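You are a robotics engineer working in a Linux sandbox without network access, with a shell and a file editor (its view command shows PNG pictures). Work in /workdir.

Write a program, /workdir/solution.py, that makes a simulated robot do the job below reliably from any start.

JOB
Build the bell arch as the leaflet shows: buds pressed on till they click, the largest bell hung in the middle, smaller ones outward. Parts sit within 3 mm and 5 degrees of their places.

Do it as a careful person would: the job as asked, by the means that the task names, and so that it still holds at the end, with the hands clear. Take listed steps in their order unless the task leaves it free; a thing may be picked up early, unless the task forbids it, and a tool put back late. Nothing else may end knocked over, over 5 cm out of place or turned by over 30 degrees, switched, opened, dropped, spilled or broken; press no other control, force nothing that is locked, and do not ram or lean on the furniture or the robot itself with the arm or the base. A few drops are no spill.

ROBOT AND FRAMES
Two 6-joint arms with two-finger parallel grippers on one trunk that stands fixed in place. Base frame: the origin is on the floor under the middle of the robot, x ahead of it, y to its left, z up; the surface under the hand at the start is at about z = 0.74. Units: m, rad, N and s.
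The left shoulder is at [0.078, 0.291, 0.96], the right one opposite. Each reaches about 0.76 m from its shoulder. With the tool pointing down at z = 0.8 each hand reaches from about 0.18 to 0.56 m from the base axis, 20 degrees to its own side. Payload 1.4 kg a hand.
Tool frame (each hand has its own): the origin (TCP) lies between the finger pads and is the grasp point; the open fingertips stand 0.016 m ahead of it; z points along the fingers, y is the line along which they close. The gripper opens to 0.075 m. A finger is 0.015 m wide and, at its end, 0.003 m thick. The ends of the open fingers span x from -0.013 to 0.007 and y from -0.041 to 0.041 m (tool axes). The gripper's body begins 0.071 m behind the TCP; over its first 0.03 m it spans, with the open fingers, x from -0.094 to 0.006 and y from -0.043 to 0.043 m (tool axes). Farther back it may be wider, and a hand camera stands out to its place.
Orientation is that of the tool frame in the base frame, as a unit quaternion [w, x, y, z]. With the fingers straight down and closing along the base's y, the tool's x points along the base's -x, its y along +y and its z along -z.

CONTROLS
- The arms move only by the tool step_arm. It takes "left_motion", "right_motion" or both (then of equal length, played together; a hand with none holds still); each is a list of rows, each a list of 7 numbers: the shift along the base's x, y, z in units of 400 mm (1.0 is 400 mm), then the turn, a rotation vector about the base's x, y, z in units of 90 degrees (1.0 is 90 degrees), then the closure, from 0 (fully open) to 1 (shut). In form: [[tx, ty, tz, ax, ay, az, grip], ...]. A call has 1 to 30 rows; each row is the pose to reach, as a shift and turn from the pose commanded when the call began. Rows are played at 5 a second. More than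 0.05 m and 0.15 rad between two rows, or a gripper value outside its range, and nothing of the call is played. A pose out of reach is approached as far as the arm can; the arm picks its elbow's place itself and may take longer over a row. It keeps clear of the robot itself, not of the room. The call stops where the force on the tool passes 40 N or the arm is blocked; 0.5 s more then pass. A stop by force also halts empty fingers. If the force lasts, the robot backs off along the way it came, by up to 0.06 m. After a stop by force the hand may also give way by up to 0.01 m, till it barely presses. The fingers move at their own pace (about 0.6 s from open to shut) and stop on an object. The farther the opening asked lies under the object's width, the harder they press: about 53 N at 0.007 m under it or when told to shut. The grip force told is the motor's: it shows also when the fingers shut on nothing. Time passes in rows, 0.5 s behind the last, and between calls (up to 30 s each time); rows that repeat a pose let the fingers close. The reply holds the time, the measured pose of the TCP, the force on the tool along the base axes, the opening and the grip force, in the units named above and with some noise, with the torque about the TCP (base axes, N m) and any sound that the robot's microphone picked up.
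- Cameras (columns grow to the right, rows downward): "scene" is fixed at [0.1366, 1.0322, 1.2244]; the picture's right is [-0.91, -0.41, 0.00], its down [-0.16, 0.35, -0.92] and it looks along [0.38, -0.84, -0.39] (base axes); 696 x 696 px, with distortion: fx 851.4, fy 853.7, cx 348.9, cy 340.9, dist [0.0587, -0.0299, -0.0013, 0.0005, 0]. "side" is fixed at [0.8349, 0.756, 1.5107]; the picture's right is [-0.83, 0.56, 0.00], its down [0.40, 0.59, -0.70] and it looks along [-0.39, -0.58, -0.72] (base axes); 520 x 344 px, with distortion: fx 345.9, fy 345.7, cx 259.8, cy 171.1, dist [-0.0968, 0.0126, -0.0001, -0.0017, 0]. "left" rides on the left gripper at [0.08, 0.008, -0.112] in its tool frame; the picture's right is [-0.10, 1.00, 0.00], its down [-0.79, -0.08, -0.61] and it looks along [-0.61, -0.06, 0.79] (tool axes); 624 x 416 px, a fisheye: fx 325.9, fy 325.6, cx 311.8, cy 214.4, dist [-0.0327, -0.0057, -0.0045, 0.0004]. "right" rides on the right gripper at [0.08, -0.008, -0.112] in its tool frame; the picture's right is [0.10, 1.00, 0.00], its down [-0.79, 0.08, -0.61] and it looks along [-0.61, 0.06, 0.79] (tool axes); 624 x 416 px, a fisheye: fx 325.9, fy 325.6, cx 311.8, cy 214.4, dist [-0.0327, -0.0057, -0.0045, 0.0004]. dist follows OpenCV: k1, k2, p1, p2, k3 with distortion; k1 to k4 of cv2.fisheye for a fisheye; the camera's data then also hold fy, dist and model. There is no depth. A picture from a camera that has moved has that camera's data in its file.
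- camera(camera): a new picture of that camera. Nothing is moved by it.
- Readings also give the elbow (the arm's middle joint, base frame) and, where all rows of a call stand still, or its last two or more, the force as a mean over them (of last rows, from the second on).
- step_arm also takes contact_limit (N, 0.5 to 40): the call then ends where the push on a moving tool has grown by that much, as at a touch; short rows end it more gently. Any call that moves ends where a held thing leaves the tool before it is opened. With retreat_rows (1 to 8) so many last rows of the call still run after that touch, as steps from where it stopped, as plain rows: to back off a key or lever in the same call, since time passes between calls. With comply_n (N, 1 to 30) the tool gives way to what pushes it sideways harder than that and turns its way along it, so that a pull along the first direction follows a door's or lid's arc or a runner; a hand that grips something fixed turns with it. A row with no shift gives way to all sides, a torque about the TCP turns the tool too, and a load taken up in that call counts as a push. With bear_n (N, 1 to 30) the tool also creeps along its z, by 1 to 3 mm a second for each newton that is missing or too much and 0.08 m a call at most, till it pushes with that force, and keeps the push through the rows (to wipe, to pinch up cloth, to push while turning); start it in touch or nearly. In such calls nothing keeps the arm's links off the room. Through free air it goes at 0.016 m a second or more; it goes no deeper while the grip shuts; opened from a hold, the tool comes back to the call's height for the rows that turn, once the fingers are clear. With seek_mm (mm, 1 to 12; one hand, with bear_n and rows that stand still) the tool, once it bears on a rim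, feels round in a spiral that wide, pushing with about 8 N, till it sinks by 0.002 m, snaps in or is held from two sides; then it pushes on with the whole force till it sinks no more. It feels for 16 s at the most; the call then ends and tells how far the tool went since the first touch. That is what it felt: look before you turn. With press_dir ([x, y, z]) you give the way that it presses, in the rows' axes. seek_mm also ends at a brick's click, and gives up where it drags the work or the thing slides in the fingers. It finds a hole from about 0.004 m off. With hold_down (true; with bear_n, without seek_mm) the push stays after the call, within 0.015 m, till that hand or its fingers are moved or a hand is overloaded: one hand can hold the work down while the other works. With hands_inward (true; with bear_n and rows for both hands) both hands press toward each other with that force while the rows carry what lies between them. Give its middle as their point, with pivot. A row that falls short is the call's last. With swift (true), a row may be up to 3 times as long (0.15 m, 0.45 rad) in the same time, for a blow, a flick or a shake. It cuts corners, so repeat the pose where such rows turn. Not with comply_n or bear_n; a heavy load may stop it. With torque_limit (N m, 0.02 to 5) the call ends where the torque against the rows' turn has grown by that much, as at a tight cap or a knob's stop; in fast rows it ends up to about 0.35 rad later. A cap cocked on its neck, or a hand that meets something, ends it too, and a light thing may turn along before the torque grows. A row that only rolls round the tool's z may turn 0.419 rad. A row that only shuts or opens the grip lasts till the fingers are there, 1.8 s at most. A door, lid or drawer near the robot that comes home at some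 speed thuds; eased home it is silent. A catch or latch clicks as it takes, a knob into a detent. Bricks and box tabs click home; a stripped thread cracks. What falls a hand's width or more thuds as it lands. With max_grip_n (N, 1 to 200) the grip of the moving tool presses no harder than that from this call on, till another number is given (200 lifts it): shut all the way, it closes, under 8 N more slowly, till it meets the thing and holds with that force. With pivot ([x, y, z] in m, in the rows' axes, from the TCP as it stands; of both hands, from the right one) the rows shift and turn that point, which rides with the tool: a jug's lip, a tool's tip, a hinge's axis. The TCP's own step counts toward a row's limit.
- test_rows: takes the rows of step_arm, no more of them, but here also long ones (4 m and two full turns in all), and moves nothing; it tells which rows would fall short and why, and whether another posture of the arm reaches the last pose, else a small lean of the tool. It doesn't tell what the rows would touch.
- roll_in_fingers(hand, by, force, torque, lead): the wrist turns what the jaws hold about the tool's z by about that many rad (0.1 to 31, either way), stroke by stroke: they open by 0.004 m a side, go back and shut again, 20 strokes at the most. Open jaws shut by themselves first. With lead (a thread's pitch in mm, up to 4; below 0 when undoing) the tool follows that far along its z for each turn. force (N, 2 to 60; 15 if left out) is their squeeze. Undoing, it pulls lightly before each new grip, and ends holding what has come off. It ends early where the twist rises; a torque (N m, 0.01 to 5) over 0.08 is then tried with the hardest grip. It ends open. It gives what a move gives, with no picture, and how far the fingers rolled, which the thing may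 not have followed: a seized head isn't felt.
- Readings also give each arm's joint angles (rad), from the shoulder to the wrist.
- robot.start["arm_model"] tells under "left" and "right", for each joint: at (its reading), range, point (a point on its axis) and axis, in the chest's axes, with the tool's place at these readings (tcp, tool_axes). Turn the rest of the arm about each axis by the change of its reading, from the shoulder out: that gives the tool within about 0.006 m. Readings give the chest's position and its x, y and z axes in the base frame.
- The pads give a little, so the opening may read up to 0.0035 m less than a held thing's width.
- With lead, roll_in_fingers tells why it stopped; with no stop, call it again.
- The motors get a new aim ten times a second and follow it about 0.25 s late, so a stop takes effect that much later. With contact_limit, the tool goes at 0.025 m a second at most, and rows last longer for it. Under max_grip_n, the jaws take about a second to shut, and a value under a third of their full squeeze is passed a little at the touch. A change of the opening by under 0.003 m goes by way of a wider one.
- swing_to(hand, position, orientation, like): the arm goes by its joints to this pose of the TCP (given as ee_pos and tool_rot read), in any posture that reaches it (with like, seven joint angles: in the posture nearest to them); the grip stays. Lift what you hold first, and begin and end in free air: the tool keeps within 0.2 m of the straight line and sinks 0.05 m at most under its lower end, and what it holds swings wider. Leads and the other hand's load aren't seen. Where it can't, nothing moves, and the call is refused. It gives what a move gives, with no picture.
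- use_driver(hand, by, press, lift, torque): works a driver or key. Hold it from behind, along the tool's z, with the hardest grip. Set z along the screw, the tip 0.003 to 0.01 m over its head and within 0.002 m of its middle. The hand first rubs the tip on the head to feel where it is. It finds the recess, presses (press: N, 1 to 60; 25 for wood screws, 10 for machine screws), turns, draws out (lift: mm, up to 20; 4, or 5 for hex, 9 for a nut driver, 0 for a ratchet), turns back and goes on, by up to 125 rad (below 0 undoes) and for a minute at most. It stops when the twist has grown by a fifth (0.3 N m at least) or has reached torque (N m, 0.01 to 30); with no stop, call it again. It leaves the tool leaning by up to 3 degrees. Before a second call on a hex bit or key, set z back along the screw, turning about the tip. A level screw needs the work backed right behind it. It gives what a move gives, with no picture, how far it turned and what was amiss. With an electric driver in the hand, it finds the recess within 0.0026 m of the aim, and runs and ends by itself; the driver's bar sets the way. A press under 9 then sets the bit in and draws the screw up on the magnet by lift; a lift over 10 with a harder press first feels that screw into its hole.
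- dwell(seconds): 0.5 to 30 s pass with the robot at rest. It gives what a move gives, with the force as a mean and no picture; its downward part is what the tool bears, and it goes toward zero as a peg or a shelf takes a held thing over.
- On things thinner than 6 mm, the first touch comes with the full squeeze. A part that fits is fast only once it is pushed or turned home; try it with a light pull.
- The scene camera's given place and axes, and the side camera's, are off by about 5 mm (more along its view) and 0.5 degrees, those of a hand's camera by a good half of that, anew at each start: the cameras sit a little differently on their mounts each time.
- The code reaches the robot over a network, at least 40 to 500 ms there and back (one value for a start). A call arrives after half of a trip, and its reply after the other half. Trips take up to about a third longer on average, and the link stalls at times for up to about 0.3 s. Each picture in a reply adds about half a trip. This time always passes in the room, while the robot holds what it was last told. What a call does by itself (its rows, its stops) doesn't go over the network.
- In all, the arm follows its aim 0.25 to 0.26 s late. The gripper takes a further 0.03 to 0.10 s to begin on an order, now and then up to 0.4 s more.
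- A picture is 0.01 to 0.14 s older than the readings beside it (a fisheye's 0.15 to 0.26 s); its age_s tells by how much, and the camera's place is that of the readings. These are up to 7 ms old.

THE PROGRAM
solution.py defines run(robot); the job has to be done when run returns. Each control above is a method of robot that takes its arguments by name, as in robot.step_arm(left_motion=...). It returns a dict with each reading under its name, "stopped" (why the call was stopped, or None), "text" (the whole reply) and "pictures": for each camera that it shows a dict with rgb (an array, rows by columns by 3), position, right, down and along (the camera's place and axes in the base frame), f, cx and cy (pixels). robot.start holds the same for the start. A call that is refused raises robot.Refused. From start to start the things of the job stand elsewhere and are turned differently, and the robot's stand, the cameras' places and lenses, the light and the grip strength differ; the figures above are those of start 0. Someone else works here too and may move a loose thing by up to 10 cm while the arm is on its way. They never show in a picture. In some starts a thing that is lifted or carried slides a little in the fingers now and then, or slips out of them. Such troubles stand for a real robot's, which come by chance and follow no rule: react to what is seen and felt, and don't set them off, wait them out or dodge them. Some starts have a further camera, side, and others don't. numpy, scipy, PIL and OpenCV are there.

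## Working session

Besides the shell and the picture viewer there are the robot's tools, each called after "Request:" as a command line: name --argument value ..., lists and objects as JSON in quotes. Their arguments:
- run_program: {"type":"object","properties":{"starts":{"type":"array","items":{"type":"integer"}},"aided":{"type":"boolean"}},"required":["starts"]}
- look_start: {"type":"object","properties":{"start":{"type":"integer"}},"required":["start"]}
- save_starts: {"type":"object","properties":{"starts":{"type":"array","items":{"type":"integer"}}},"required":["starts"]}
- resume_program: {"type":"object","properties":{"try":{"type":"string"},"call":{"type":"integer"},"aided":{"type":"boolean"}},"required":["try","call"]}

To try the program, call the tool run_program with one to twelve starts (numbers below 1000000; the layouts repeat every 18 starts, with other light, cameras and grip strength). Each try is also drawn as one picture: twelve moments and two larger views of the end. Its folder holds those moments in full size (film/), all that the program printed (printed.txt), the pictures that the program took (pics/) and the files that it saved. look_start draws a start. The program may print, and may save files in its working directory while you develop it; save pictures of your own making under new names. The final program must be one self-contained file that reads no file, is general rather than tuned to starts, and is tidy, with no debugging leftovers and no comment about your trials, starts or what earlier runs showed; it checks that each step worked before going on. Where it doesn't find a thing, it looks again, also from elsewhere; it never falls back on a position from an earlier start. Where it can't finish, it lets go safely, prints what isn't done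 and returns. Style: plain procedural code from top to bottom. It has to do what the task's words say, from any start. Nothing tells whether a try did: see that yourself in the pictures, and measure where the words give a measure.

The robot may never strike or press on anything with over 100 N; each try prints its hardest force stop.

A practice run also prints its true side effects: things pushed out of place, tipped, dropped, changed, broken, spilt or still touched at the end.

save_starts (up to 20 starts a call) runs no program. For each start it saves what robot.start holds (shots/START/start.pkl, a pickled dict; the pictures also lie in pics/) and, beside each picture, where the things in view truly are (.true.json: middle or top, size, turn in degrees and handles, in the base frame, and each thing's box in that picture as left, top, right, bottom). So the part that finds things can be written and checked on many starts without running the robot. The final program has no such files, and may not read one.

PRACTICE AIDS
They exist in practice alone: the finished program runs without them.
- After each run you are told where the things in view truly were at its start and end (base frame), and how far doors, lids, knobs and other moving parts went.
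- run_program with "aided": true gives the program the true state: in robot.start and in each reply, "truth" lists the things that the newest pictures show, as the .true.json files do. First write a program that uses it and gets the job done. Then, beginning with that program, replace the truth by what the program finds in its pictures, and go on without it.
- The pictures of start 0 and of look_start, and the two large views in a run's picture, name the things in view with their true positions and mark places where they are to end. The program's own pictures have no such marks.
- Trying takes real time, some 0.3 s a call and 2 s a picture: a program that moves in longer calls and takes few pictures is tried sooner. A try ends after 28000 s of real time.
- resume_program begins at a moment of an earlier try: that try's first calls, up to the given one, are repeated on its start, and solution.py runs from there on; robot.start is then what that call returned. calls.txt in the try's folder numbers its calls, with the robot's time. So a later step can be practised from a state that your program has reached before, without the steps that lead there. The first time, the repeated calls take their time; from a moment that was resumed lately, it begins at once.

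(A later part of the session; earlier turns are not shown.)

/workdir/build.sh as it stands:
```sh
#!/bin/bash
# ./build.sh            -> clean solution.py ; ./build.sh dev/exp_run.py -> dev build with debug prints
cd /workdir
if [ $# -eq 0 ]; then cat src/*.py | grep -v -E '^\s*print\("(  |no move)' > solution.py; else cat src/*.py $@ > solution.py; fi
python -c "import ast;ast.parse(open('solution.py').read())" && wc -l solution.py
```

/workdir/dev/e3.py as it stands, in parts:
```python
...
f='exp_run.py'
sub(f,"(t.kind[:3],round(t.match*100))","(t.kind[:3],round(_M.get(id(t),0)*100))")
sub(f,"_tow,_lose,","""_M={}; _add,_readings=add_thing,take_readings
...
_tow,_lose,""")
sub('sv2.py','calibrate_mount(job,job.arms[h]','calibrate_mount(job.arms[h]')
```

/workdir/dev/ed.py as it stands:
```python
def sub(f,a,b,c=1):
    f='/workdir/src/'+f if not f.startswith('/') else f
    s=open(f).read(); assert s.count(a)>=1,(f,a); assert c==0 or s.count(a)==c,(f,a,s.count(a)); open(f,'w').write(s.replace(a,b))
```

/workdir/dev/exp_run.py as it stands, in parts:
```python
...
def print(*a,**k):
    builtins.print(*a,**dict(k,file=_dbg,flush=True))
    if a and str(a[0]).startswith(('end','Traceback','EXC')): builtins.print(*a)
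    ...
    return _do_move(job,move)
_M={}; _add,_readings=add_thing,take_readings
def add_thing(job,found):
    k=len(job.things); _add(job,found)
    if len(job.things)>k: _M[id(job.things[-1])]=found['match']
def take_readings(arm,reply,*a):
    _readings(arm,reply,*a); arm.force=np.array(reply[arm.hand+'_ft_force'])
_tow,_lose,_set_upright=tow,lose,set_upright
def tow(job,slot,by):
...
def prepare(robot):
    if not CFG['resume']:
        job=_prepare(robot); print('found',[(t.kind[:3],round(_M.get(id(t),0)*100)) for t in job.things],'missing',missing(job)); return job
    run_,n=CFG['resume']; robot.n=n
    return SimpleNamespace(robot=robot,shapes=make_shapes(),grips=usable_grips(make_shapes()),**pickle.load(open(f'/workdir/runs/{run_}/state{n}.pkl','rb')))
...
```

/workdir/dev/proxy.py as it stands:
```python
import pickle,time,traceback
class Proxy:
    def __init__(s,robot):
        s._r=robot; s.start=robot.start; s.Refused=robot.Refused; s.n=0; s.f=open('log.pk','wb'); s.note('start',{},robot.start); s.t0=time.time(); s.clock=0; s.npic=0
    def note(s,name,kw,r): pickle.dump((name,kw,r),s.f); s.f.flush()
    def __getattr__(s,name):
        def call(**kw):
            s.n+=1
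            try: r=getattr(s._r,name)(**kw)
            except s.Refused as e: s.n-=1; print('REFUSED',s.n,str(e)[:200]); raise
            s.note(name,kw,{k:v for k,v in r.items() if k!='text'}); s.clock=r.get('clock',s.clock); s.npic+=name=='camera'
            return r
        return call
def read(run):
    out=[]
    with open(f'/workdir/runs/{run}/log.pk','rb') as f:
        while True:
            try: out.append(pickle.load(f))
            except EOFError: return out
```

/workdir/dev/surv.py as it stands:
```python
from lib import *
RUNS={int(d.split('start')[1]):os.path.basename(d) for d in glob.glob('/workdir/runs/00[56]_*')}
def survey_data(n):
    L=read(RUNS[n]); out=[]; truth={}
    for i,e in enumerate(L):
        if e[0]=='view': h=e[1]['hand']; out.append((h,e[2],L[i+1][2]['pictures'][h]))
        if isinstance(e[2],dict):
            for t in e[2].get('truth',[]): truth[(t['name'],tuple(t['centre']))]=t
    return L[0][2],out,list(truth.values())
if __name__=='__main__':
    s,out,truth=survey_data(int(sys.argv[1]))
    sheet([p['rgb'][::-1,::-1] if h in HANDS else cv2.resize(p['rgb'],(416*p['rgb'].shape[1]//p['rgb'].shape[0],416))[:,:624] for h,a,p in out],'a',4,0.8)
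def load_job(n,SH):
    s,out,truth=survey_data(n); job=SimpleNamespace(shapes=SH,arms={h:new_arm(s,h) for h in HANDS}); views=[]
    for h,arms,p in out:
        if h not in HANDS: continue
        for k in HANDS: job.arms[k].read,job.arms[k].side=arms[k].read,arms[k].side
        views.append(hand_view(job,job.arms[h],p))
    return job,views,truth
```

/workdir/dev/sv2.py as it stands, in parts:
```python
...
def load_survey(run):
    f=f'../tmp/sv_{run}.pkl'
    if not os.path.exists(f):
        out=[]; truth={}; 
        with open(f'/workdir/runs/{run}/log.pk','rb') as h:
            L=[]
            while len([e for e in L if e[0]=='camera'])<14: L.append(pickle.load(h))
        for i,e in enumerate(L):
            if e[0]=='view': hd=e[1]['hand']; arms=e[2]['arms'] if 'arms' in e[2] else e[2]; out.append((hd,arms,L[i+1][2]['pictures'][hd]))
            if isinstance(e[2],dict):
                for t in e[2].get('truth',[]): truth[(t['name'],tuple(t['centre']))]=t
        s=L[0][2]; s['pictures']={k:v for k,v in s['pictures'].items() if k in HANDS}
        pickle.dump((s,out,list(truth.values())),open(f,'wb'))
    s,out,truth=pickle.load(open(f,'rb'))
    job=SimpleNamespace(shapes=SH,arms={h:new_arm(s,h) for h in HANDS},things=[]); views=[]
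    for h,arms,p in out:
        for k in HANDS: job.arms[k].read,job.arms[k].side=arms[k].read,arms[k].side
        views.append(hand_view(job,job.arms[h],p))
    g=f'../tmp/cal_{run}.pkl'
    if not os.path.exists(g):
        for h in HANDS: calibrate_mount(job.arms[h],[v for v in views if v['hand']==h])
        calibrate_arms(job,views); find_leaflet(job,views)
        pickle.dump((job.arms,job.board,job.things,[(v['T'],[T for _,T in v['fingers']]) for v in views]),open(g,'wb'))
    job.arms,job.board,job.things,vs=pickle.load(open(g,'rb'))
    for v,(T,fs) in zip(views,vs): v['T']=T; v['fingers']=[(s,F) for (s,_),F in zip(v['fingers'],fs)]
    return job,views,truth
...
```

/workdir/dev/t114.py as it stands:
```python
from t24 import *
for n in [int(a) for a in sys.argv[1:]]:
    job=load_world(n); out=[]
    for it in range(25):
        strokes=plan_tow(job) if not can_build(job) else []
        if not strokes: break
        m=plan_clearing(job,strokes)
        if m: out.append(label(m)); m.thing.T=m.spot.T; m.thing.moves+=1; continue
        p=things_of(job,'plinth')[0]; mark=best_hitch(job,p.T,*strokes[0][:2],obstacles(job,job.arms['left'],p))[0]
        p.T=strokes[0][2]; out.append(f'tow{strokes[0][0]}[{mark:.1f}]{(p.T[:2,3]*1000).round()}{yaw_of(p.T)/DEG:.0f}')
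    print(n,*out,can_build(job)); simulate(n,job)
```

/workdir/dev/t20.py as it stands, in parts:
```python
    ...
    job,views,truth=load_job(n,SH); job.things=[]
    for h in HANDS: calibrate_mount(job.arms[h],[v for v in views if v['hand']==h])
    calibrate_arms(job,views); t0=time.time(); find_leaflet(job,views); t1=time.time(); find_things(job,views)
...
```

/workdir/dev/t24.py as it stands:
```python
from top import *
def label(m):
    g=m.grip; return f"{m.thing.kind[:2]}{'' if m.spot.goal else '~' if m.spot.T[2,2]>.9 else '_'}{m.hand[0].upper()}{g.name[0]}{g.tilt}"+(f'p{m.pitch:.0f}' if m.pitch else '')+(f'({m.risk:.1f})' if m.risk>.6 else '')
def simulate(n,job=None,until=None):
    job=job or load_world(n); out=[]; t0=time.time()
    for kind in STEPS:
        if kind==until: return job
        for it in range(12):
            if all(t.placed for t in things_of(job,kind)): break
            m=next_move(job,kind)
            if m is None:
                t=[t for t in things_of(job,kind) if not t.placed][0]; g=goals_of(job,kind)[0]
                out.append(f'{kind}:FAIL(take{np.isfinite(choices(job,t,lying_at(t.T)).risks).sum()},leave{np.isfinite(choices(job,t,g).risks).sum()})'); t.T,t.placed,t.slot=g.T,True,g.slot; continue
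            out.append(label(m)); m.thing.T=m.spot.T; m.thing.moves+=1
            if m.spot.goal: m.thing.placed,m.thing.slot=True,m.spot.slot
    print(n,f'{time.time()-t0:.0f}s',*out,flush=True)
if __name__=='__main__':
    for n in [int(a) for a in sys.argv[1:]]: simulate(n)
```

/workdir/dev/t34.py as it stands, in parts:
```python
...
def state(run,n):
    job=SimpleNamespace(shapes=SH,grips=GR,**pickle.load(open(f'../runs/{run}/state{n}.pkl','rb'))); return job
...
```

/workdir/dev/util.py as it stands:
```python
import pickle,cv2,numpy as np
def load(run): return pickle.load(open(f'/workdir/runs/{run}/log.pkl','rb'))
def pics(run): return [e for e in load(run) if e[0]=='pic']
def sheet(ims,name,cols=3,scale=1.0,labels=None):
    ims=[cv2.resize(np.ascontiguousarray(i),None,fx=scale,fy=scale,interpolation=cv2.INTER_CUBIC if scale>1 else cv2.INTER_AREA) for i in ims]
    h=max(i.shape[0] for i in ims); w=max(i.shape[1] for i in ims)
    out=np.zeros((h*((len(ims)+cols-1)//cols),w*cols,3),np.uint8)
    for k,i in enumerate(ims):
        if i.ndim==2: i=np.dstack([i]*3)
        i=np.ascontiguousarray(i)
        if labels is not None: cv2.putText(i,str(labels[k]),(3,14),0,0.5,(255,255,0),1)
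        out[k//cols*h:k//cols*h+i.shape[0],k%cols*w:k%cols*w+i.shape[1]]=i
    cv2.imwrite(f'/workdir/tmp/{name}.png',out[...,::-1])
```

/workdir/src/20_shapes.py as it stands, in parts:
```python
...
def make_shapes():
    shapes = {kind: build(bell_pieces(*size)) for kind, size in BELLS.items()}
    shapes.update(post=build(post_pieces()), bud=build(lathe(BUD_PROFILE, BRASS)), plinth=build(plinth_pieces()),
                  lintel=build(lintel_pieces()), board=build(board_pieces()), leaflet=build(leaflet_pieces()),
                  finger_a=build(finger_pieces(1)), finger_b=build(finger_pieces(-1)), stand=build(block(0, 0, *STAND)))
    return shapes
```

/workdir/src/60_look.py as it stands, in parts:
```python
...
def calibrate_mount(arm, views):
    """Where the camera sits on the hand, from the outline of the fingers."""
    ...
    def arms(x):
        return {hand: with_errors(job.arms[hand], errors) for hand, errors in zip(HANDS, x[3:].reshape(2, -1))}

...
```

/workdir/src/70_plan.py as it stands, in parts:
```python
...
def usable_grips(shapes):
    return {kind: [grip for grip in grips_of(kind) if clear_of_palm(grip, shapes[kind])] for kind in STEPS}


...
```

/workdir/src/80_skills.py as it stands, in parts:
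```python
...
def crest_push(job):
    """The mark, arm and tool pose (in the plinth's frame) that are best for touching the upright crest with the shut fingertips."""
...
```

```bash
cd /workdir/dev && python - <<'E'
from ed import sub
f='/workdir/dev/exp_run.py'
sub(f,"(t.kind[:3],round(t.match*100))","(t.kind[:3],round(_M.get(id(t),0)*100))")
sub(f,"_tow,_lose,","""_M={}; _add,_readings=add_thing,take_readings
def add_thing(job,found):
    k=len(job.things); _add(job,found)
    if len(job.things)>k: _M[id(job.things[-1])]=found['match']
def take_readings(arm,reply,*a):
    _readings(arm,reply,*a); arm.force=np.array(reply[arm.hand+'_ft_force'])
_tow,_lose,""")
sub('/workdir/dev/sv2.py','calibrate_mount(job,job.arms[h]','calibrate_mount(job.arms[h]')
sub('/workdir/dev/t20.py','calibrate_mount(job,job.arms[h]','calibrate_mount(job.arms[h]')
sub('/workdir/dev/t20.py','{t.match*100:.0f}','')
E
cat lib.py | head -20; ls ../runs | tail -14; ls ../tmp | grep -E '^(sv|cal)_' | head -50 | tr '\n' ' '
```

```text
import glob,os,sys,time,pickle
os.environ.setdefault('OMP_NUM_THREADS','1')
sys.path.insert(0,'/workdir/dev')
for _f in sorted(glob.glob(''+os.environ.get("SRC","/workdir/src")+'/*.py')): exec(compile(open(_f).read(),_f,'exec'))
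from util import sheet
from proxy import read
np.set_printoptions(precision=2,suppress=True,linewidth=170)
COL=[(0,255,0),(0,255,255),(255,255,0),(255,0,255),(255,128,0),(120,120,255),(255,0,0)]
def draw(view,items,K=2,crop=None,flip=True):
    im=cv2.resize((255*(view['rgb'].clip(0,255)/255.)**0.75).astype(np.uint8),None,fx=K,fy=K,interpolation=cv2.INTER_CUBIC); allp=[]
    for shape,T,screens in items:
        P,N,st,px=visible_outline(view,shape,T,screens); allp.append(px)
        for u,s in zip(px,st): cv2.circle(im,tuple(int(v) for v in (u+0.5)*K),0 if K<3 else 1,COL[s],-1)
    if crop:
        p=allp[0]; c=((p.min(0)+p.max(0))/2*K).astype(int) if len(p) else np.array([300,200])*K
        im=np.pad(im,((crop,crop),(crop,crop),(0,0)))[c[1]+crop//2:c[1]+crop//2+crop,c[0]+crop//2:c[0]+crop//2+crop]
    return im[::-1,::-1] if flip and view['lens']['model']=='fisheye' else im
def kind_of(name): return [k for k in ('large','medium','small','tiny','bud','post','lintel','plinth','board','leaflet','') if k in name][0]
017_start66
018_start102
018_start104
018_start85
018_start88
018_start89
018_start92
018_start93
018_start94
018_start95
018_start97
018_start98
018_start99
019_start2
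cal_009_start1.pkl cal_009_start11.pkl cal_010_start12.pkl cal_010_start13.pkl cal_010_start2.pkl cal_010_start3.pkl cal_010_start6.pkl cal_010_start7.pkl cal_012_start18.pkl cal_012_start19.pkl cal_012_start20.pkl cal_012_start22.pkl cal_012_start23.pkl cal_012_start25.pkl cal_012_start26.pkl cal_012_start29.pkl cal_012_start31.pkl cal_012_start32.pkl cal_012_start34.pkl cal_012_start35.pkl sv_009_start1.pkl sv_009_start11.pkl sv_010_start12.pkl sv_010_start13.pkl sv_010_start2.pkl sv_010_start3.pkl sv_010_start6.pkl sv_010_start7.pkl sv_012_start18.pkl sv_012_start19.pkl sv_012_start20.pkl sv_012_start22.pkl sv_012_start23.pkl sv_012_start25.pkl sv_012_start26.pkl sv_012_start29.pkl sv_012_start31.pkl sv_012_start32.pkl sv_012_start34.pkl sv_012_start35.pkl sv_018_start102.pkl sv_018_start104.pkl sv_018_start85.pkl sv_018_start88.pkl sv_018_start89.pkl sv_018_start92.pkl sv_018_start93.pkl sv_018_start94.pkl sv_018_start95.pkl sv_018_start97.pkl 
```

```bash
cd /workdir && ls -la --time-style=full-iso runs/019_start2 | head -20; ls -ld --time-style=full-iso runs/01[789]* | head -30; head -5 runs/019_start2/calls.txt; tail -3 runs/019_start2/calls.txt; cat runs/019_start2/printed.txt | tail; cat dev/cfg.py; ps aux | grep python | head
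```

```text
total 12
drwxr-xr-x  3 agent agent 4096 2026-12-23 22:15:12.784242343 +0000 .
drwxr-xr-x 99 agent agent 4096 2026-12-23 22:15:11.876242383 +0000 ..
drwxr-xr-x  2 agent agent 4096 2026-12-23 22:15:12.780242343 +0000 pics
drwxr-xr-x 4 agent agent 4096 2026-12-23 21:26:17.024374184 +0000 runs/017_start50
drwxr-xr-x 4 agent agent 4096 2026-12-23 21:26:02.440374839 +0000 runs/017_start66
drwxr-xr-x 4 agent agent 4096 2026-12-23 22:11:05.144253464 +0000 runs/018_start102
drwxr-xr-x 4 agent agent 4096 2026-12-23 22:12:15.308250313 +0000 runs/018_start104
drwxr-xr-x 4 agent agent 4096 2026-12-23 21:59:35.460284437 +0000 runs/018_start85
drwxr-xr-x 4 agent agent 4096 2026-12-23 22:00:23.056282299 +0000 runs/018_start88
drwxr-xr-x 4 agent agent 4096 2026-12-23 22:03:53.048272869 +0000 runs/018_start89
drwxr-xr-x 4 agent agent 4096 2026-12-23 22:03:27.400274021 +0000 runs/018_start92
drwxr-xr-x 4 agent agent 4096 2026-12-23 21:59:23.924284955 +0000 runs/018_start93
drwxr-xr-x 4 agent agent 4096 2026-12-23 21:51:56.432305051 +0000 runs/018_start94
drwxr-xr-x 4 agent agent 4096 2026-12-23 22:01:48.228278474 +0000 runs/018_start95
drwxr-xr-x 4 agent agent 4096 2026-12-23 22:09:21.976258097 +0000 runs/018_start97
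drwxr-xr-x 4 agent agent 4096 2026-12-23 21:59:11.796285499 +0000 runs/018_start98
drwxr-xr-x 4 agent agent 4096 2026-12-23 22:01:05.920280374 +0000 runs/018_start99
drwxr-xr-x 3 agent agent 4096 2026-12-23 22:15:12.784242343 +0000 runs/019_start2
resume=None
agent    13368  0.0  0.0   4320  2656 ?        S    23:41   0:00 grep pythonhead: cannot open 'runs/019_start2/calls.txt' for reading: No such file or directory
tail: cannot open 'runs/019_start2/calls.txt' for reading: No such file or directory
cat: runs/019_start2/printed.txt: No such file or directory
```

```bash
cd /workdir/dev && (timeout 500 python t114.py 14 > ../tmp/o1.txt 2>&1 &) ; timeout 500 python sv2.py 018_start102 2>&1 | tail; timeout 300 python t24.py 0 2>&1 | tail -5; cat ../tmp/o1.txt
```

```text
  File "/workdir/dev/sv2.py", line 30, in <module>
    job,views,truth=load_survey(run); t1=time.time(); find_things(job,views)
                                                      ~~~~~~~~~~~^^^^^^^^^^^
  File "/workdir/src/65_find.py", line 283, in find_things
    find_long_thing(job, views, kind)
    ~~~~~~~~~~~~~~~^^^^^^^^^^^^^^^^^^
  File "/workdir/src/65_find.py", line 124, in find_long_thing
    if job.lost and job.lost.kind == kind:
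       ^^^^^^^^
AttributeError: 'types.SimpleNamespace' object has no attribute 'lost'
0 64s poLb58 poRb58 li~Lc0 liLh35 buLb30 buLb30 laLr30 meLr30 me_Rs142(1.5) me~Ls72p21(1.1) meLr30 smLr20 sm_Ls135(1.7) sm~Ls72p26(1.2) smLr30 tiLr40 ti~Lr10 tiLr40
14 po~Lp20 sm~Lr30 tow-1[1.5][559. 196.]-172 tow1[1.3][524. 212.]177 tow-1[1.5][496. 226.]-174 tow1[1.4][477. 223.]180 True
14 14s poLp20 poLp27 liLh16 buLb30 buRb40 laLr20 meLr30p12 me~Rr30(0.7) meLr30p12 smLr30 smLr20 tiLr20 ti~Rr20(0.7) tiLr20
```

```bash
cd /workdir/dev && sed -i 's/things=\[\]); views=\[\]/things=[],lost=None); views=[]/' sv2.py && rm -f ../tmp/cal_018_start102.pkl ../tmp/cal_018_start104.pkl && (timeout 500 python sv2.py 018_start104 > ../tmp/o1.txt 2>&1 &) ; timeout 500 python sv2.py 018_start102 2>&1 | tail; sleep 10; cat ../tmp/o1.txt; cat > t116.py <<'E'
from lib import *
import re
run='018_start102'
fs=sorted(glob.glob(f'../runs/{run}/state*.pkl'),key=lambda f:int(re.findall(r'state(\d+)',f)[0]))
SH=make_shapes()
job=SimpleNamespace(shapes=SH,grips=usable_grips(SH),**pickle.load(open(fs[-1],'rb')))
m,arm,local=crest_push(job); print(m,arm.hand,local)
E
python t116.py
```

```text
018_start102 15s lea pli lin pos pos med sma lar bud tin bud tin med sma[!d6 t0/0 y1] MISSING 
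018_start104 21s lea pli lin pos pos bud sma tin lar med sma tin med bud MISSING 
1.7999836794784727 left [[-0.71  0.02  0.7   0.01]
 [ 0.01  1.   -0.01  0.02]
 [-0.7  -0.   -0.71  0.21]
 [ 0.    0.    0.    1.  ]]
```

```bash
cd /workdir && cat src/50_arm.py src/85_plinth.py
```

```text
# ---------------------------------------------------------------- driving an arm
# A joint rests short of its command by a friction that grows with its load, and its link lies off its reading by an offset,
# by a sag under the arm's weight and by the play of its gear. The readings are true near the ready posture.
# Shoulder and elbow stick and then jump, so fine corrections are left to the other joints.

FRICTION, LOAD_FRICTION = np.array([0.4, 0.28, 0.4, 0.72, 0.68, 0.74]) * DEG, np.array([0, 0.13, 0.115, 0.3, 0.78, 0]) * DEG
DROOP, RESTING_LAG = np.array([0, -0.033, -0.035, -0.17, -0.6, 0]) * DEG, np.array([2, 0.75, 0.75, 2, 2, 2])
SCATTER = np.array([0.12, 0.35, 0.3, 0.12, 0.08, 0.15]) * DEG
GEAR_PLAY = np.array([0.15, 0.03, 0.05, 0.06, 0.08, 0.08]) * DEG
USUAL_OFFSETS, USUAL_SAG = np.array([0, 0.21, -0.1, -0.87, 0, 0]) * DEG, np.array([0, 0.03, 0.24, 0.25, 0.8, 0]) * DEG
READY = solve_joints(frame(), frame(TOOL_DOWN, (0.24, 0, 0.02)))
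ERROR_SPREAD = np.r_[np.array([0.4, 0.25, 0.5, 3, 1.2, 2.2]) * DEG, 1.3 * MM, 1.0 * MM, 0.6 * MM, 0.3 * DEG, 1.0 * DEG]
FULL_OPENING, TCP, STRETCHED = 0.075, np.zeros(3), 52 * DEG


def slopes(base, q, point=TCP):
    """How a point of the tool shifts and how the tool turns with each joint."""
    now, near = tool_pose(base, q), tool_pose(base, q + 1e-4 * np.eye(6))
    return np.c_[near[:, :3, :3] @ point + near[:, :3, 3] - apply(now, point), rotvec(near[:, :3, :3] @ now[:3, :3].T)].T / 1e-4


def misfit(T, aim, point=TCP):
    return np.r_[apply(aim, point) - apply(T, point), rotvec(aim[:3, :3] @ T[:3, :3].T)]


def read_joints(reply, hand):
    """The joint angles, whose own readings are coarse, refined by the reading of the tool's pose."""
    q, s = reply[hand + "_joint angles"], SIDE[hand]
    q = np.array([-s * q[0], q[1], q[3], q[4], s * (q[5] - np.pi / 2), s * q[6]])
    T = frame(Rotation.from_quat(np.roll(reply[hand + "_tool_rot"], -1)).as_matrix(), reply[hand + "_ee_pos"])
    weights = np.repeat([12.0, 1.0], 3)
    slope = weights[:, None] * slopes(arm_base(hand), q)
    return q + np.linalg.solve(slope.T @ slope + np.eye(6), slope.T @ (weights * misfit(tool_pose(arm_base(hand), q), T)))


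def with_errors(arm, errors):
    """A copy of the arm with these joint offsets, shift of the base and extra sag of the wrist."""
    shift = (tool_pose(frame(), READY) - tool_pose(frame(), READY + errors[:6]))[:3, 3] + errors[6:9] + 0.0052 * UP
    base = frame(turn(1, -1.0 * DEG), arm_base(arm.hand)[:3, 3] + shift)
    return SimpleNamespace(**dict(vars(arm), base=base, offsets=USUAL_OFFSETS + errors[:6], sag=USUAL_SAG + np.r_[0, 0, 0, errors[9:], 0]))


def new_arm(reply, hand):
    read, picture = read_joints(reply, hand), reply["pictures"][hand]
    grey = picture["rgb"][360:400, 260:360].mean((0, 1))
    mount = inverse(tool_pose(arm_base(hand), read)) @ camera_pose(picture)
    arm = SimpleNamespace(hand=hand, cast=grey / grey.mean(), mount=mount, read=read, command=read, side=np.zeros(6),
                          asked=FULL_OPENING, opening=reply[hand + "_gripper_width"], heard="", held=None)
    return with_errors(arm, np.zeros(len(ERROR_SPREAD)))


def link_angles(arm, read, side):
    return read + arm.offsets + arm.sag * gravity_torques(read) - GEAR_PLAY * side


def posture(arm):
    return link_angles(arm, arm.read, arm.side)


def pose(arm):
    return tool_pose(arm.base, posture(arm))


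def play_side(side, change):
    return np.clip(side + change / GEAR_PLAY, -1, 1)


def friction_at(q):
    """Each joint's friction in this posture, and the lead that its command needs to bear the load."""
    torques = gravity_torques(q)
    return FRICTION + LOAD_FRICTION * np.abs(torques), DROOP * torques


def commands(arm, postures, touching):
    """The joint commands under which the links pass through these postures, none too far from the one before."""
    start, side, (friction, droop) = posture(arm), arm.side, friction_at(arm.read)
    lag = (arm.command - arm.read - droop) / friction
    aims, before, lead = [arm.command], start, np.clip(lag, -RESTING_LAG, RESTING_LAG)
    for q in postures:
        way = np.sign(q - before) * (np.abs(q - before) > 0.02 * DEG)
        kept = (way * lag > 0.5) * (1.0 if touching else np.exp(-np.abs(q - start) / (1.5 * DEG)))
        side, lead = np.where(way, way, side), np.where(way, kept * lag + (1 - kept) * way, lead)
        read, before = q, np.where(way, q, before)
        for _ in range(3):
            read = read + q - link_angles(arm, read, side)
        friction, droop = friction_at(read)
        aim = read + droop + lead * friction
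        step = misfit(*tool_pose(frame(), [aims[-1], aim]))
        count = int(max(np.linalg.norm(step[:3]) / 0.046, np.linalg.norm(step[3:]) / 0.142)) + 1
        aims += list(np.linspace(aims[-1], aim, count + 1)[1:])
    return np.array(aims[1:])


def motion_rows(arm, aims):
    start, T = tool_pose(frame(), arm.command), tool_pose(frame(), aims)
    return np.c_[(T[:, :3, 3] - start[:3, 3]) / 0.4, rotvec(T[:, :3, :3] @ start[:3, :3].T) / (np.pi / 2),
                 np.full(len(T), np.clip(1 - arm.asked / FULL_OPENING, 0, 1))].tolist()


def take_readings(arm, reply, aims, whole, touching):
    """Follow the joints' friction and play through the commands that were played."""
    read = read_joints(reply, arm.hand)
    if not whole:
        aims = aims[:np.argmin(np.abs(aims - read).max(1))]
    guess, run, (friction, droop) = arm.read, np.zeros(6), friction_at(read)
    for aim in aims - droop:
        change = np.clip(guess, aim - friction, aim + friction) - guess
        guess, run = guess + change, np.where(change * run < 0, 0, run) + change
        arm.side = play_side(arm.side, change)
    travelled = np.abs(run) > 2.5 * DEG
    arm.side = np.where(travelled, arm.side, play_side(arm.side, read - guess))
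    lag = (aims[-1] - read if whole else 0) - droop
    if whole and not touching:
        sliding = travelled | ((read - arm.read) * np.sign(run) > 0.3 * DEG)
        lag = np.clip(lag + 0.4 * sliding * (np.sign(run) * friction - lag), -2.5 * friction, 2.5 * friction)
    arm.read, arm.command, arm.opening = read, read + droop + lag, reply[arm.hand + "_gripper_width"]
    arm.heard += " " + reply.get("heard", "")


def send(job, arm, aims, touching=False, **options):
    """Play these joint commands, one a row. False if the arm was stopped."""
    for first in range(0, len(aims), 30):
        try:
            reply = job.robot.step_arm(**{arm.hand + "_motion": motion_rows(arm, aims[first:first + 30])}, **options)
        except job.robot.Refused:
            return False
        whole = not reply["stopped"] and not any(" hand " in key for key in reply)
        take_readings(arm, reply, aims[first:first + 30], whole, touching or first + 30 < len(aims))
        job.clicks += sum(sign * reply.get("heard", "").count(sound) for sound, sign in (("snap", 1), ("click", 1), ("pop", -1)))
        if not whole:
            return False
    return True


def play(job, arm, postures, touching=False, **options):
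    """Take the arm through these postures. False if it was stopped. When touching, it keeps up its push."""
    return send(job, arm, commands(arm, postures, touching), touching, **options)


def shift_to(job, arm, q):
    """Take the arm to a posture close by; gently if it reaches far out, or it would swing past."""
    if q[2] > 70 * DEG:
        return play(job, arm, timed(arm, [posture(arm), q], 0.5))
    change = commands(arm, [q], False)[-1] - arm.command
    return send(job, arm, arm.command + np.array([0.2, 0.45, 0.7, 0.9, 1, 1])[:, None] * change)


def clicked(arm):
    """Whether the held thing was heard to click, with no pop after it."""
    return arm.held is not None and max(arm.heard.rfind("snap"), arm.heard.rfind("click")) > arm.heard.rfind("pop")


def set_fingers(job, arm, opening, **options):
    """Open or shut the fingers and wait till they are still."""
    arm.asked = opening
    for _ in range(4):
        before = arm.opening
        play(job, arm, [posture(arm)] * 2, **options)
        if min(abs(arm.opening - before), abs(arm.opening - opening)) < 0.001:
            return


def glide(job, arm, T, step=0.008, touching=False):
    """Take the tool to T in a straight line."""
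    miss = misfit(pose(arm), T)
    count = int(max(np.linalg.norm(miss[:3]), 0.2 * np.linalg.norm(miss[3:])) / step) + 1
    rows = [q for q in solve_joints(arm.base, blend(pose(arm), T, np.r_[1:count + 1, count] / count)) if joint_room(arm, q) > -0.02]
    return play(job, arm, rows or [posture(arm)], touching)


def settle(job, arm, T, tolerance, points=(TCP,), hover=None):
    """Bring some points of the tool to where they lie in T, stirring as few joints as will do.

    With hover, they are to stay about so far above, on the arc that the shoulder alone will lower them along.
    """
    def too_low(miss):
        return np.maximum(10 * miss[2::6] - hover / 2, 0).max() if hover else 0.0

    for tolerance in tolerance * np.linspace(1, 2.5, 9 if tolerance < 0.001 else 4):
        q, miss, slope = posture(arm), [], []
        for point in points:
            weights, moves = np.diag([1, 1, 1, 0.03, 0.03, 0.03]), slopes(arm.base, q, point)
            if hover:
                weights[:3, 2] = np.r_[-moves[:2, 1] / moves[2, 1], 0.1]
            miss.append(weights @ misfit(pose(arm), T, point) + 0.1 * (hover or 0) * np.eye(6)[2])
            slope.append(weights @ moves)
        miss, slope = np.concatenate(miss), np.vstack(slope)
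        if np.all(np.linalg.norm(miss.reshape(-1, 2, 3), axis=2) < (tolerance, max(tolerance, 0.0007))) and too_low(miss) < 0.001:
            return
        best, change = np.linalg.norm(miss) + too_low(miss), None
        for joints in (list(some) for count in range(1, 7) for some in combinations(range(6), count)):
            steps = np.linalg.solve(slope[:, joints].T @ slope[:, joints] + 1e-5 * np.eye(len(joints)), slope[:, joints].T @ miss)
            left = np.linalg.norm(np.r_[miss - slope[:, joints] @ steps, 0.6 * (np.linalg.norm(slope, axis=0) * SCATTER)[joints]])
            left += too_low(miss - slope[:, joints] @ steps) + 0.1 * steps @ steps
            if left < best:
                best, change = left, np.eye(6)[:, joints] @ steps
        if change is None or clicked(arm) or not shift_to(job, arm, q + change):
            return


def height_over(arm, T, points):
    """How far the highest of some points of the tool is above where it lies in T."""
    return (apply(pose(arm), points) - apply(T, points))[:, 2].max()


def sink(job, arm, point, by):
    """Lower a point of the tool by the shoulder alone."""
    q = posture(arm)
    change = -np.eye(6)[1] * by / slopes(arm.base, q, point)[2, 1]
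    return play(job, arm, q + np.array([0.3, 0.55, 0.8, 1, 1])[:, None] * change, touching=True)


# ---------------------------------------------------------------- bringing the plinth within reach
# The plinth is too wide for the fingers. It is pinched by the wall of a socket, and that end is lifted a little and drawn along.

WALL_GAP, TOW_LIFT, TOW_STROKE = 0.031, 0.01, 0.07


def socket_mouth(slot):
    return np.array([SOCKET_X, slot * SPAN, 35]) * MM


def lies_flat(job, T):
    return T[2, 2] > np.cos(3 * DEG) and all(on_board(job, apply(T, socket_mouth(slot)), -0.015) for slot in (-1, 1))


def laid_flat(T):
    return flat_frame(*T[:2, 3], FELT_TOP, yaw_of(T))


def can_build(job):
    """Whether the plinth lies flat on the board and the hands can reach all places of the arch."""
    plinth = things_of(job, "plinth")[0]
    bare = SimpleNamespace(**dict(vars(job), things=[plinth] + things_of(job, "leaflet")))
    return lies_flat(job, plinth.T) and all(choices(future, new_thing(kind, None), spot).risks.min() < 0.8
                                            for kind in STEPS for future in [when_due(bare, kind)] for spot in goals_of(future, kind))


def towed(job, T, slot, by):
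    """The plinth's pose when a socket is drawn by so much. It trails like a cart, more sharply while it overhangs the board."""
    axle = 0.34 if on_board(job, apply(T, socket_mouth(-slot)), 0.03) else 0.22
    for _ in range(10):
        T = nudged(T, np.r_[by, 0, 0, -slot * (by @ T[:3, 0]) / axle] / 10, socket_mouth(slot))
    return T


def wall_pinches(slot):
    """Tool poses, in the plinth's frame, with the corner of one fingertip deep in a socket and the other finger outside."""
    poses = []
    for outward, headings in ((slot * Y_AXIS, (0, np.pi)), (X_AXIS, (np.pi / 2, -np.pi / 2))):
        for heading, tilt in ((heading, tilt * DEG) for heading in headings for tilt in range(16, 53, 6)):
            R, sunk = tool_axes(heading, tilt), 0.007 * turn(2, heading) @ (np.cos(2 * tilt), 0, np.sin(2 * tilt))
            poses.append(frame(R, socket_mouth(slot) + (WALL_GAP / 2 - 0.001) * outward - sunk - R @ (0.0065, 0, 0.016)))
    return np.array(poses)


def best_hitch(job, T, slot, by, solids):
    """The mark, arm and tool pose that are best for drawing a socket by so much."""
    local = wall_pinches(slot)
    tools, ends = T @ local, towed(job, T, slot, by) @ local
    ways = np.stack([tools, backed(tools), ends, backed(ends)], 1)
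    costs = 1.5 * np.abs(local[:, 2, 2] + 0.83)
    return best_of(job, lambda arm: rate(job, arm, ways, np.full(len(local), WALL_GAP), solids) - costs, tools)


def plan_tow(job):
    """Short strokes (socket, shift, plinth's pose after) that bring the plinth behind the board's ribs.

    While one end is too far out to be reached, the other is drawn past its goal.
    """
    T, strokes = laid_flat(things_of(job, "plinth")[0].T), []
    aside = np.clip(min((arm.base[1, 3] - job.board[1, 3] for arm in job.arms.values()), key=abs), -0.05, 0.05)
    goal = job.board @ (flat_frame(0.008, aside, 0, np.pi) if T[:3, 0] @ job.board[:3, 0] < -0.5 else flat_frame(0.035, 0, 0, 0))
    solids = fixed_solids("left") + solids_of(things_of(job, "leaflet")[0])
    for _ in range(15):
        misses = [(slot, (apply(goal, socket_mouth(slot) + past * slot * Y_AXIS) - apply(T, socket_mouth(slot))))
                  for past in (0.0, 0.035) for slot in (-1, 1)]
        misses = sorted(misses[:2], key=lambda miss: -np.linalg.norm(miss[1])) + misses[2:] * (not lies_flat(job, T))
        options = ((slot, unit(miss) * min(np.linalg.norm(miss), TOW_STROKE)) for slot, miss in misses
                   if np.linalg.norm(miss) > 0.012 and (lies_flat(job, T) or miss @ T[:3, 1] * slot > -0.3 * np.linalg.norm(miss)))
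        slot, by = next((option for option in options if best_hitch(job, T, *option, solids)[0] > 0.2), (0, None))
        if not slot:
            break
        T = towed(job, T, slot, by)
        strokes.append((slot, by, T))
    return strokes


def plan_clearing(job, strokes):
    """A move that takes a part out of the way of the plinth or of the hand that draws it, or None."""
    swept = [solid(T, (0, 0, 0.03), (0.05, 0.195, 0.05), 0.012) for _, _, T in strokes]
    swept += [solid(frame(), apply(T, socket_mouth(slot)) - back * by + (-0.06, 0, 0.17), (0.1, 0.06, 0.1), 0.012)
              for slot, by, T in strokes for back in (0, 1)]
    done = SimpleNamespace(**dict(vars(job), things=[new_thing("plinth", strokes[-1][2])] + job.things))
    for thing in (thing for thing in job.things if thing.kind in STEPS and thing.moves < 3):
        if gaps(apply(thing.T, job.shapes[thing.kind]["skin"])[None], 0.0, swept)[0] < 0:
            future = when_due(done, thing.kind)
            future.reserved = [(R, centre, half, 0.025) for R, centre, half, _ in swept]
            move = plan_route(future, thing, choices(job, thing, lying_at(thing.T)), goal_choices(future, thing))
            if move:
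                return move
    return None


def refit_plinth(job, views, guesses, slot):
    """Fit the plinth from each of some poses, turning about a socket, and keep the best. False if the pictures show it at none."""
    plinth, tries = things_of(job, "plinth")[0], []
    for T in guesses:
        tilt = 0.008 if lies_flat(job, T) else 0.06
        spread = [0.004, 0.004, 0.002 + tilt / 15, tilt, tilt, 0.04]
        tries.append(match_shape(job, plinth, T, views, spread, (24, 12, 6, 3, 2), 300, 4.0, socket_mouth(slot)))
    found = best_match(tries)
    print("  plinth", [round(t["match"], 2) for t in tries])
    if found["match"] > 0.42:
        plinth.T = laid_flat(found["T"]) if lies_flat(job, found["T"]) else found["T"]
    return found["match"] > 0.42


def tow(job, slot, by):
    """One stroke, pulling till the soft arm has got there. The plinth is then looked at anew."""
    plinth = things_of(job, "plinth")[0]
    mark, arm, tool = best_hitch(job, plinth.T, slot, by, obstacles(job, job.arms["left"], plinth))
    grip = SimpleNamespace(gap=WALL_GAP, point=(inverse(plinth.T) @ tool)[:3, 3], widths=(0.011, 0.024), force=200)
    print("  hitch", round(mark, 2), arm.hand, np.arccos(-tool[2, 2]) / DEG)
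    if np.isinf(mark) or not take(job, SimpleNamespace(thing=plinth, hand=arm.hand, grip=grip, take=tool)):
        return
    start, local = plinth.T, inverse(plinth.T) @ pose(arm)
    for share in (0, 0, 0, 0.35, 0.7, 1, 1, 1):
        aim = shifted(towed(job, start, slot, share * by) @ local, TOW_LIFT * UP)
        if not (holds(arm) and glide(job, arm, aim, 0.006, touching=True)):
            break
    print("  drawn", misfit(pose(arm), aim) * np.repeat([1000, 1 / DEG], 3), arm.force, arm.opening)
    glide(job, arm, shifted(pose(arm), np.clip(aim[2, 3] - TOW_LIFT - pose(arm)[2, 3], -1.2 * TOW_LIFT, 0) * UP), 0.004)
    let_go(job, arm, 0.006)
    views = [take_view(job, arm)]
    views += filter(None, [look_at(job, middle_of(plinth), views, 0.3)])
    guesses = [nudged(plinth.T, np.r_[0, 0, 0, 0, 0, yaw * DEG], socket_mouth(slot)) for yaw in (0, -5, 5)]
    if not refit_plinth(job, views, guesses + [laid_flat(T) for T in guesses] + [start], slot):
        lose(job, plinth)


def bring_plinth(job):
    """The first step of the leaflet. A plinth that lies too far out or askew is drawn in, as far as that succeeds."""
    while "plinth" not in missing(job) or search(job, "plinth"):
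        strokes = plan_tow(job) if job.tows < 30 and not can_build(job) else []
        if not strokes:
            return True
        job.tows += 1
        move = plan_clearing(job, strokes)
        if move:
            do_move(job, move)
        else:
            tow(job, *strokes[0][:2])
    return False
```

```bash
cd /workdir && ./build.sh && python dev/unused.py; grep -c 'print(' solution.py; grep -n 'open(\|truth\|pickle' solution.py; cp solution.py tmp/solution_v1.py
```

```text
2443 solution.py
undefined []
attrs only stored set()
key once _motion
5
```

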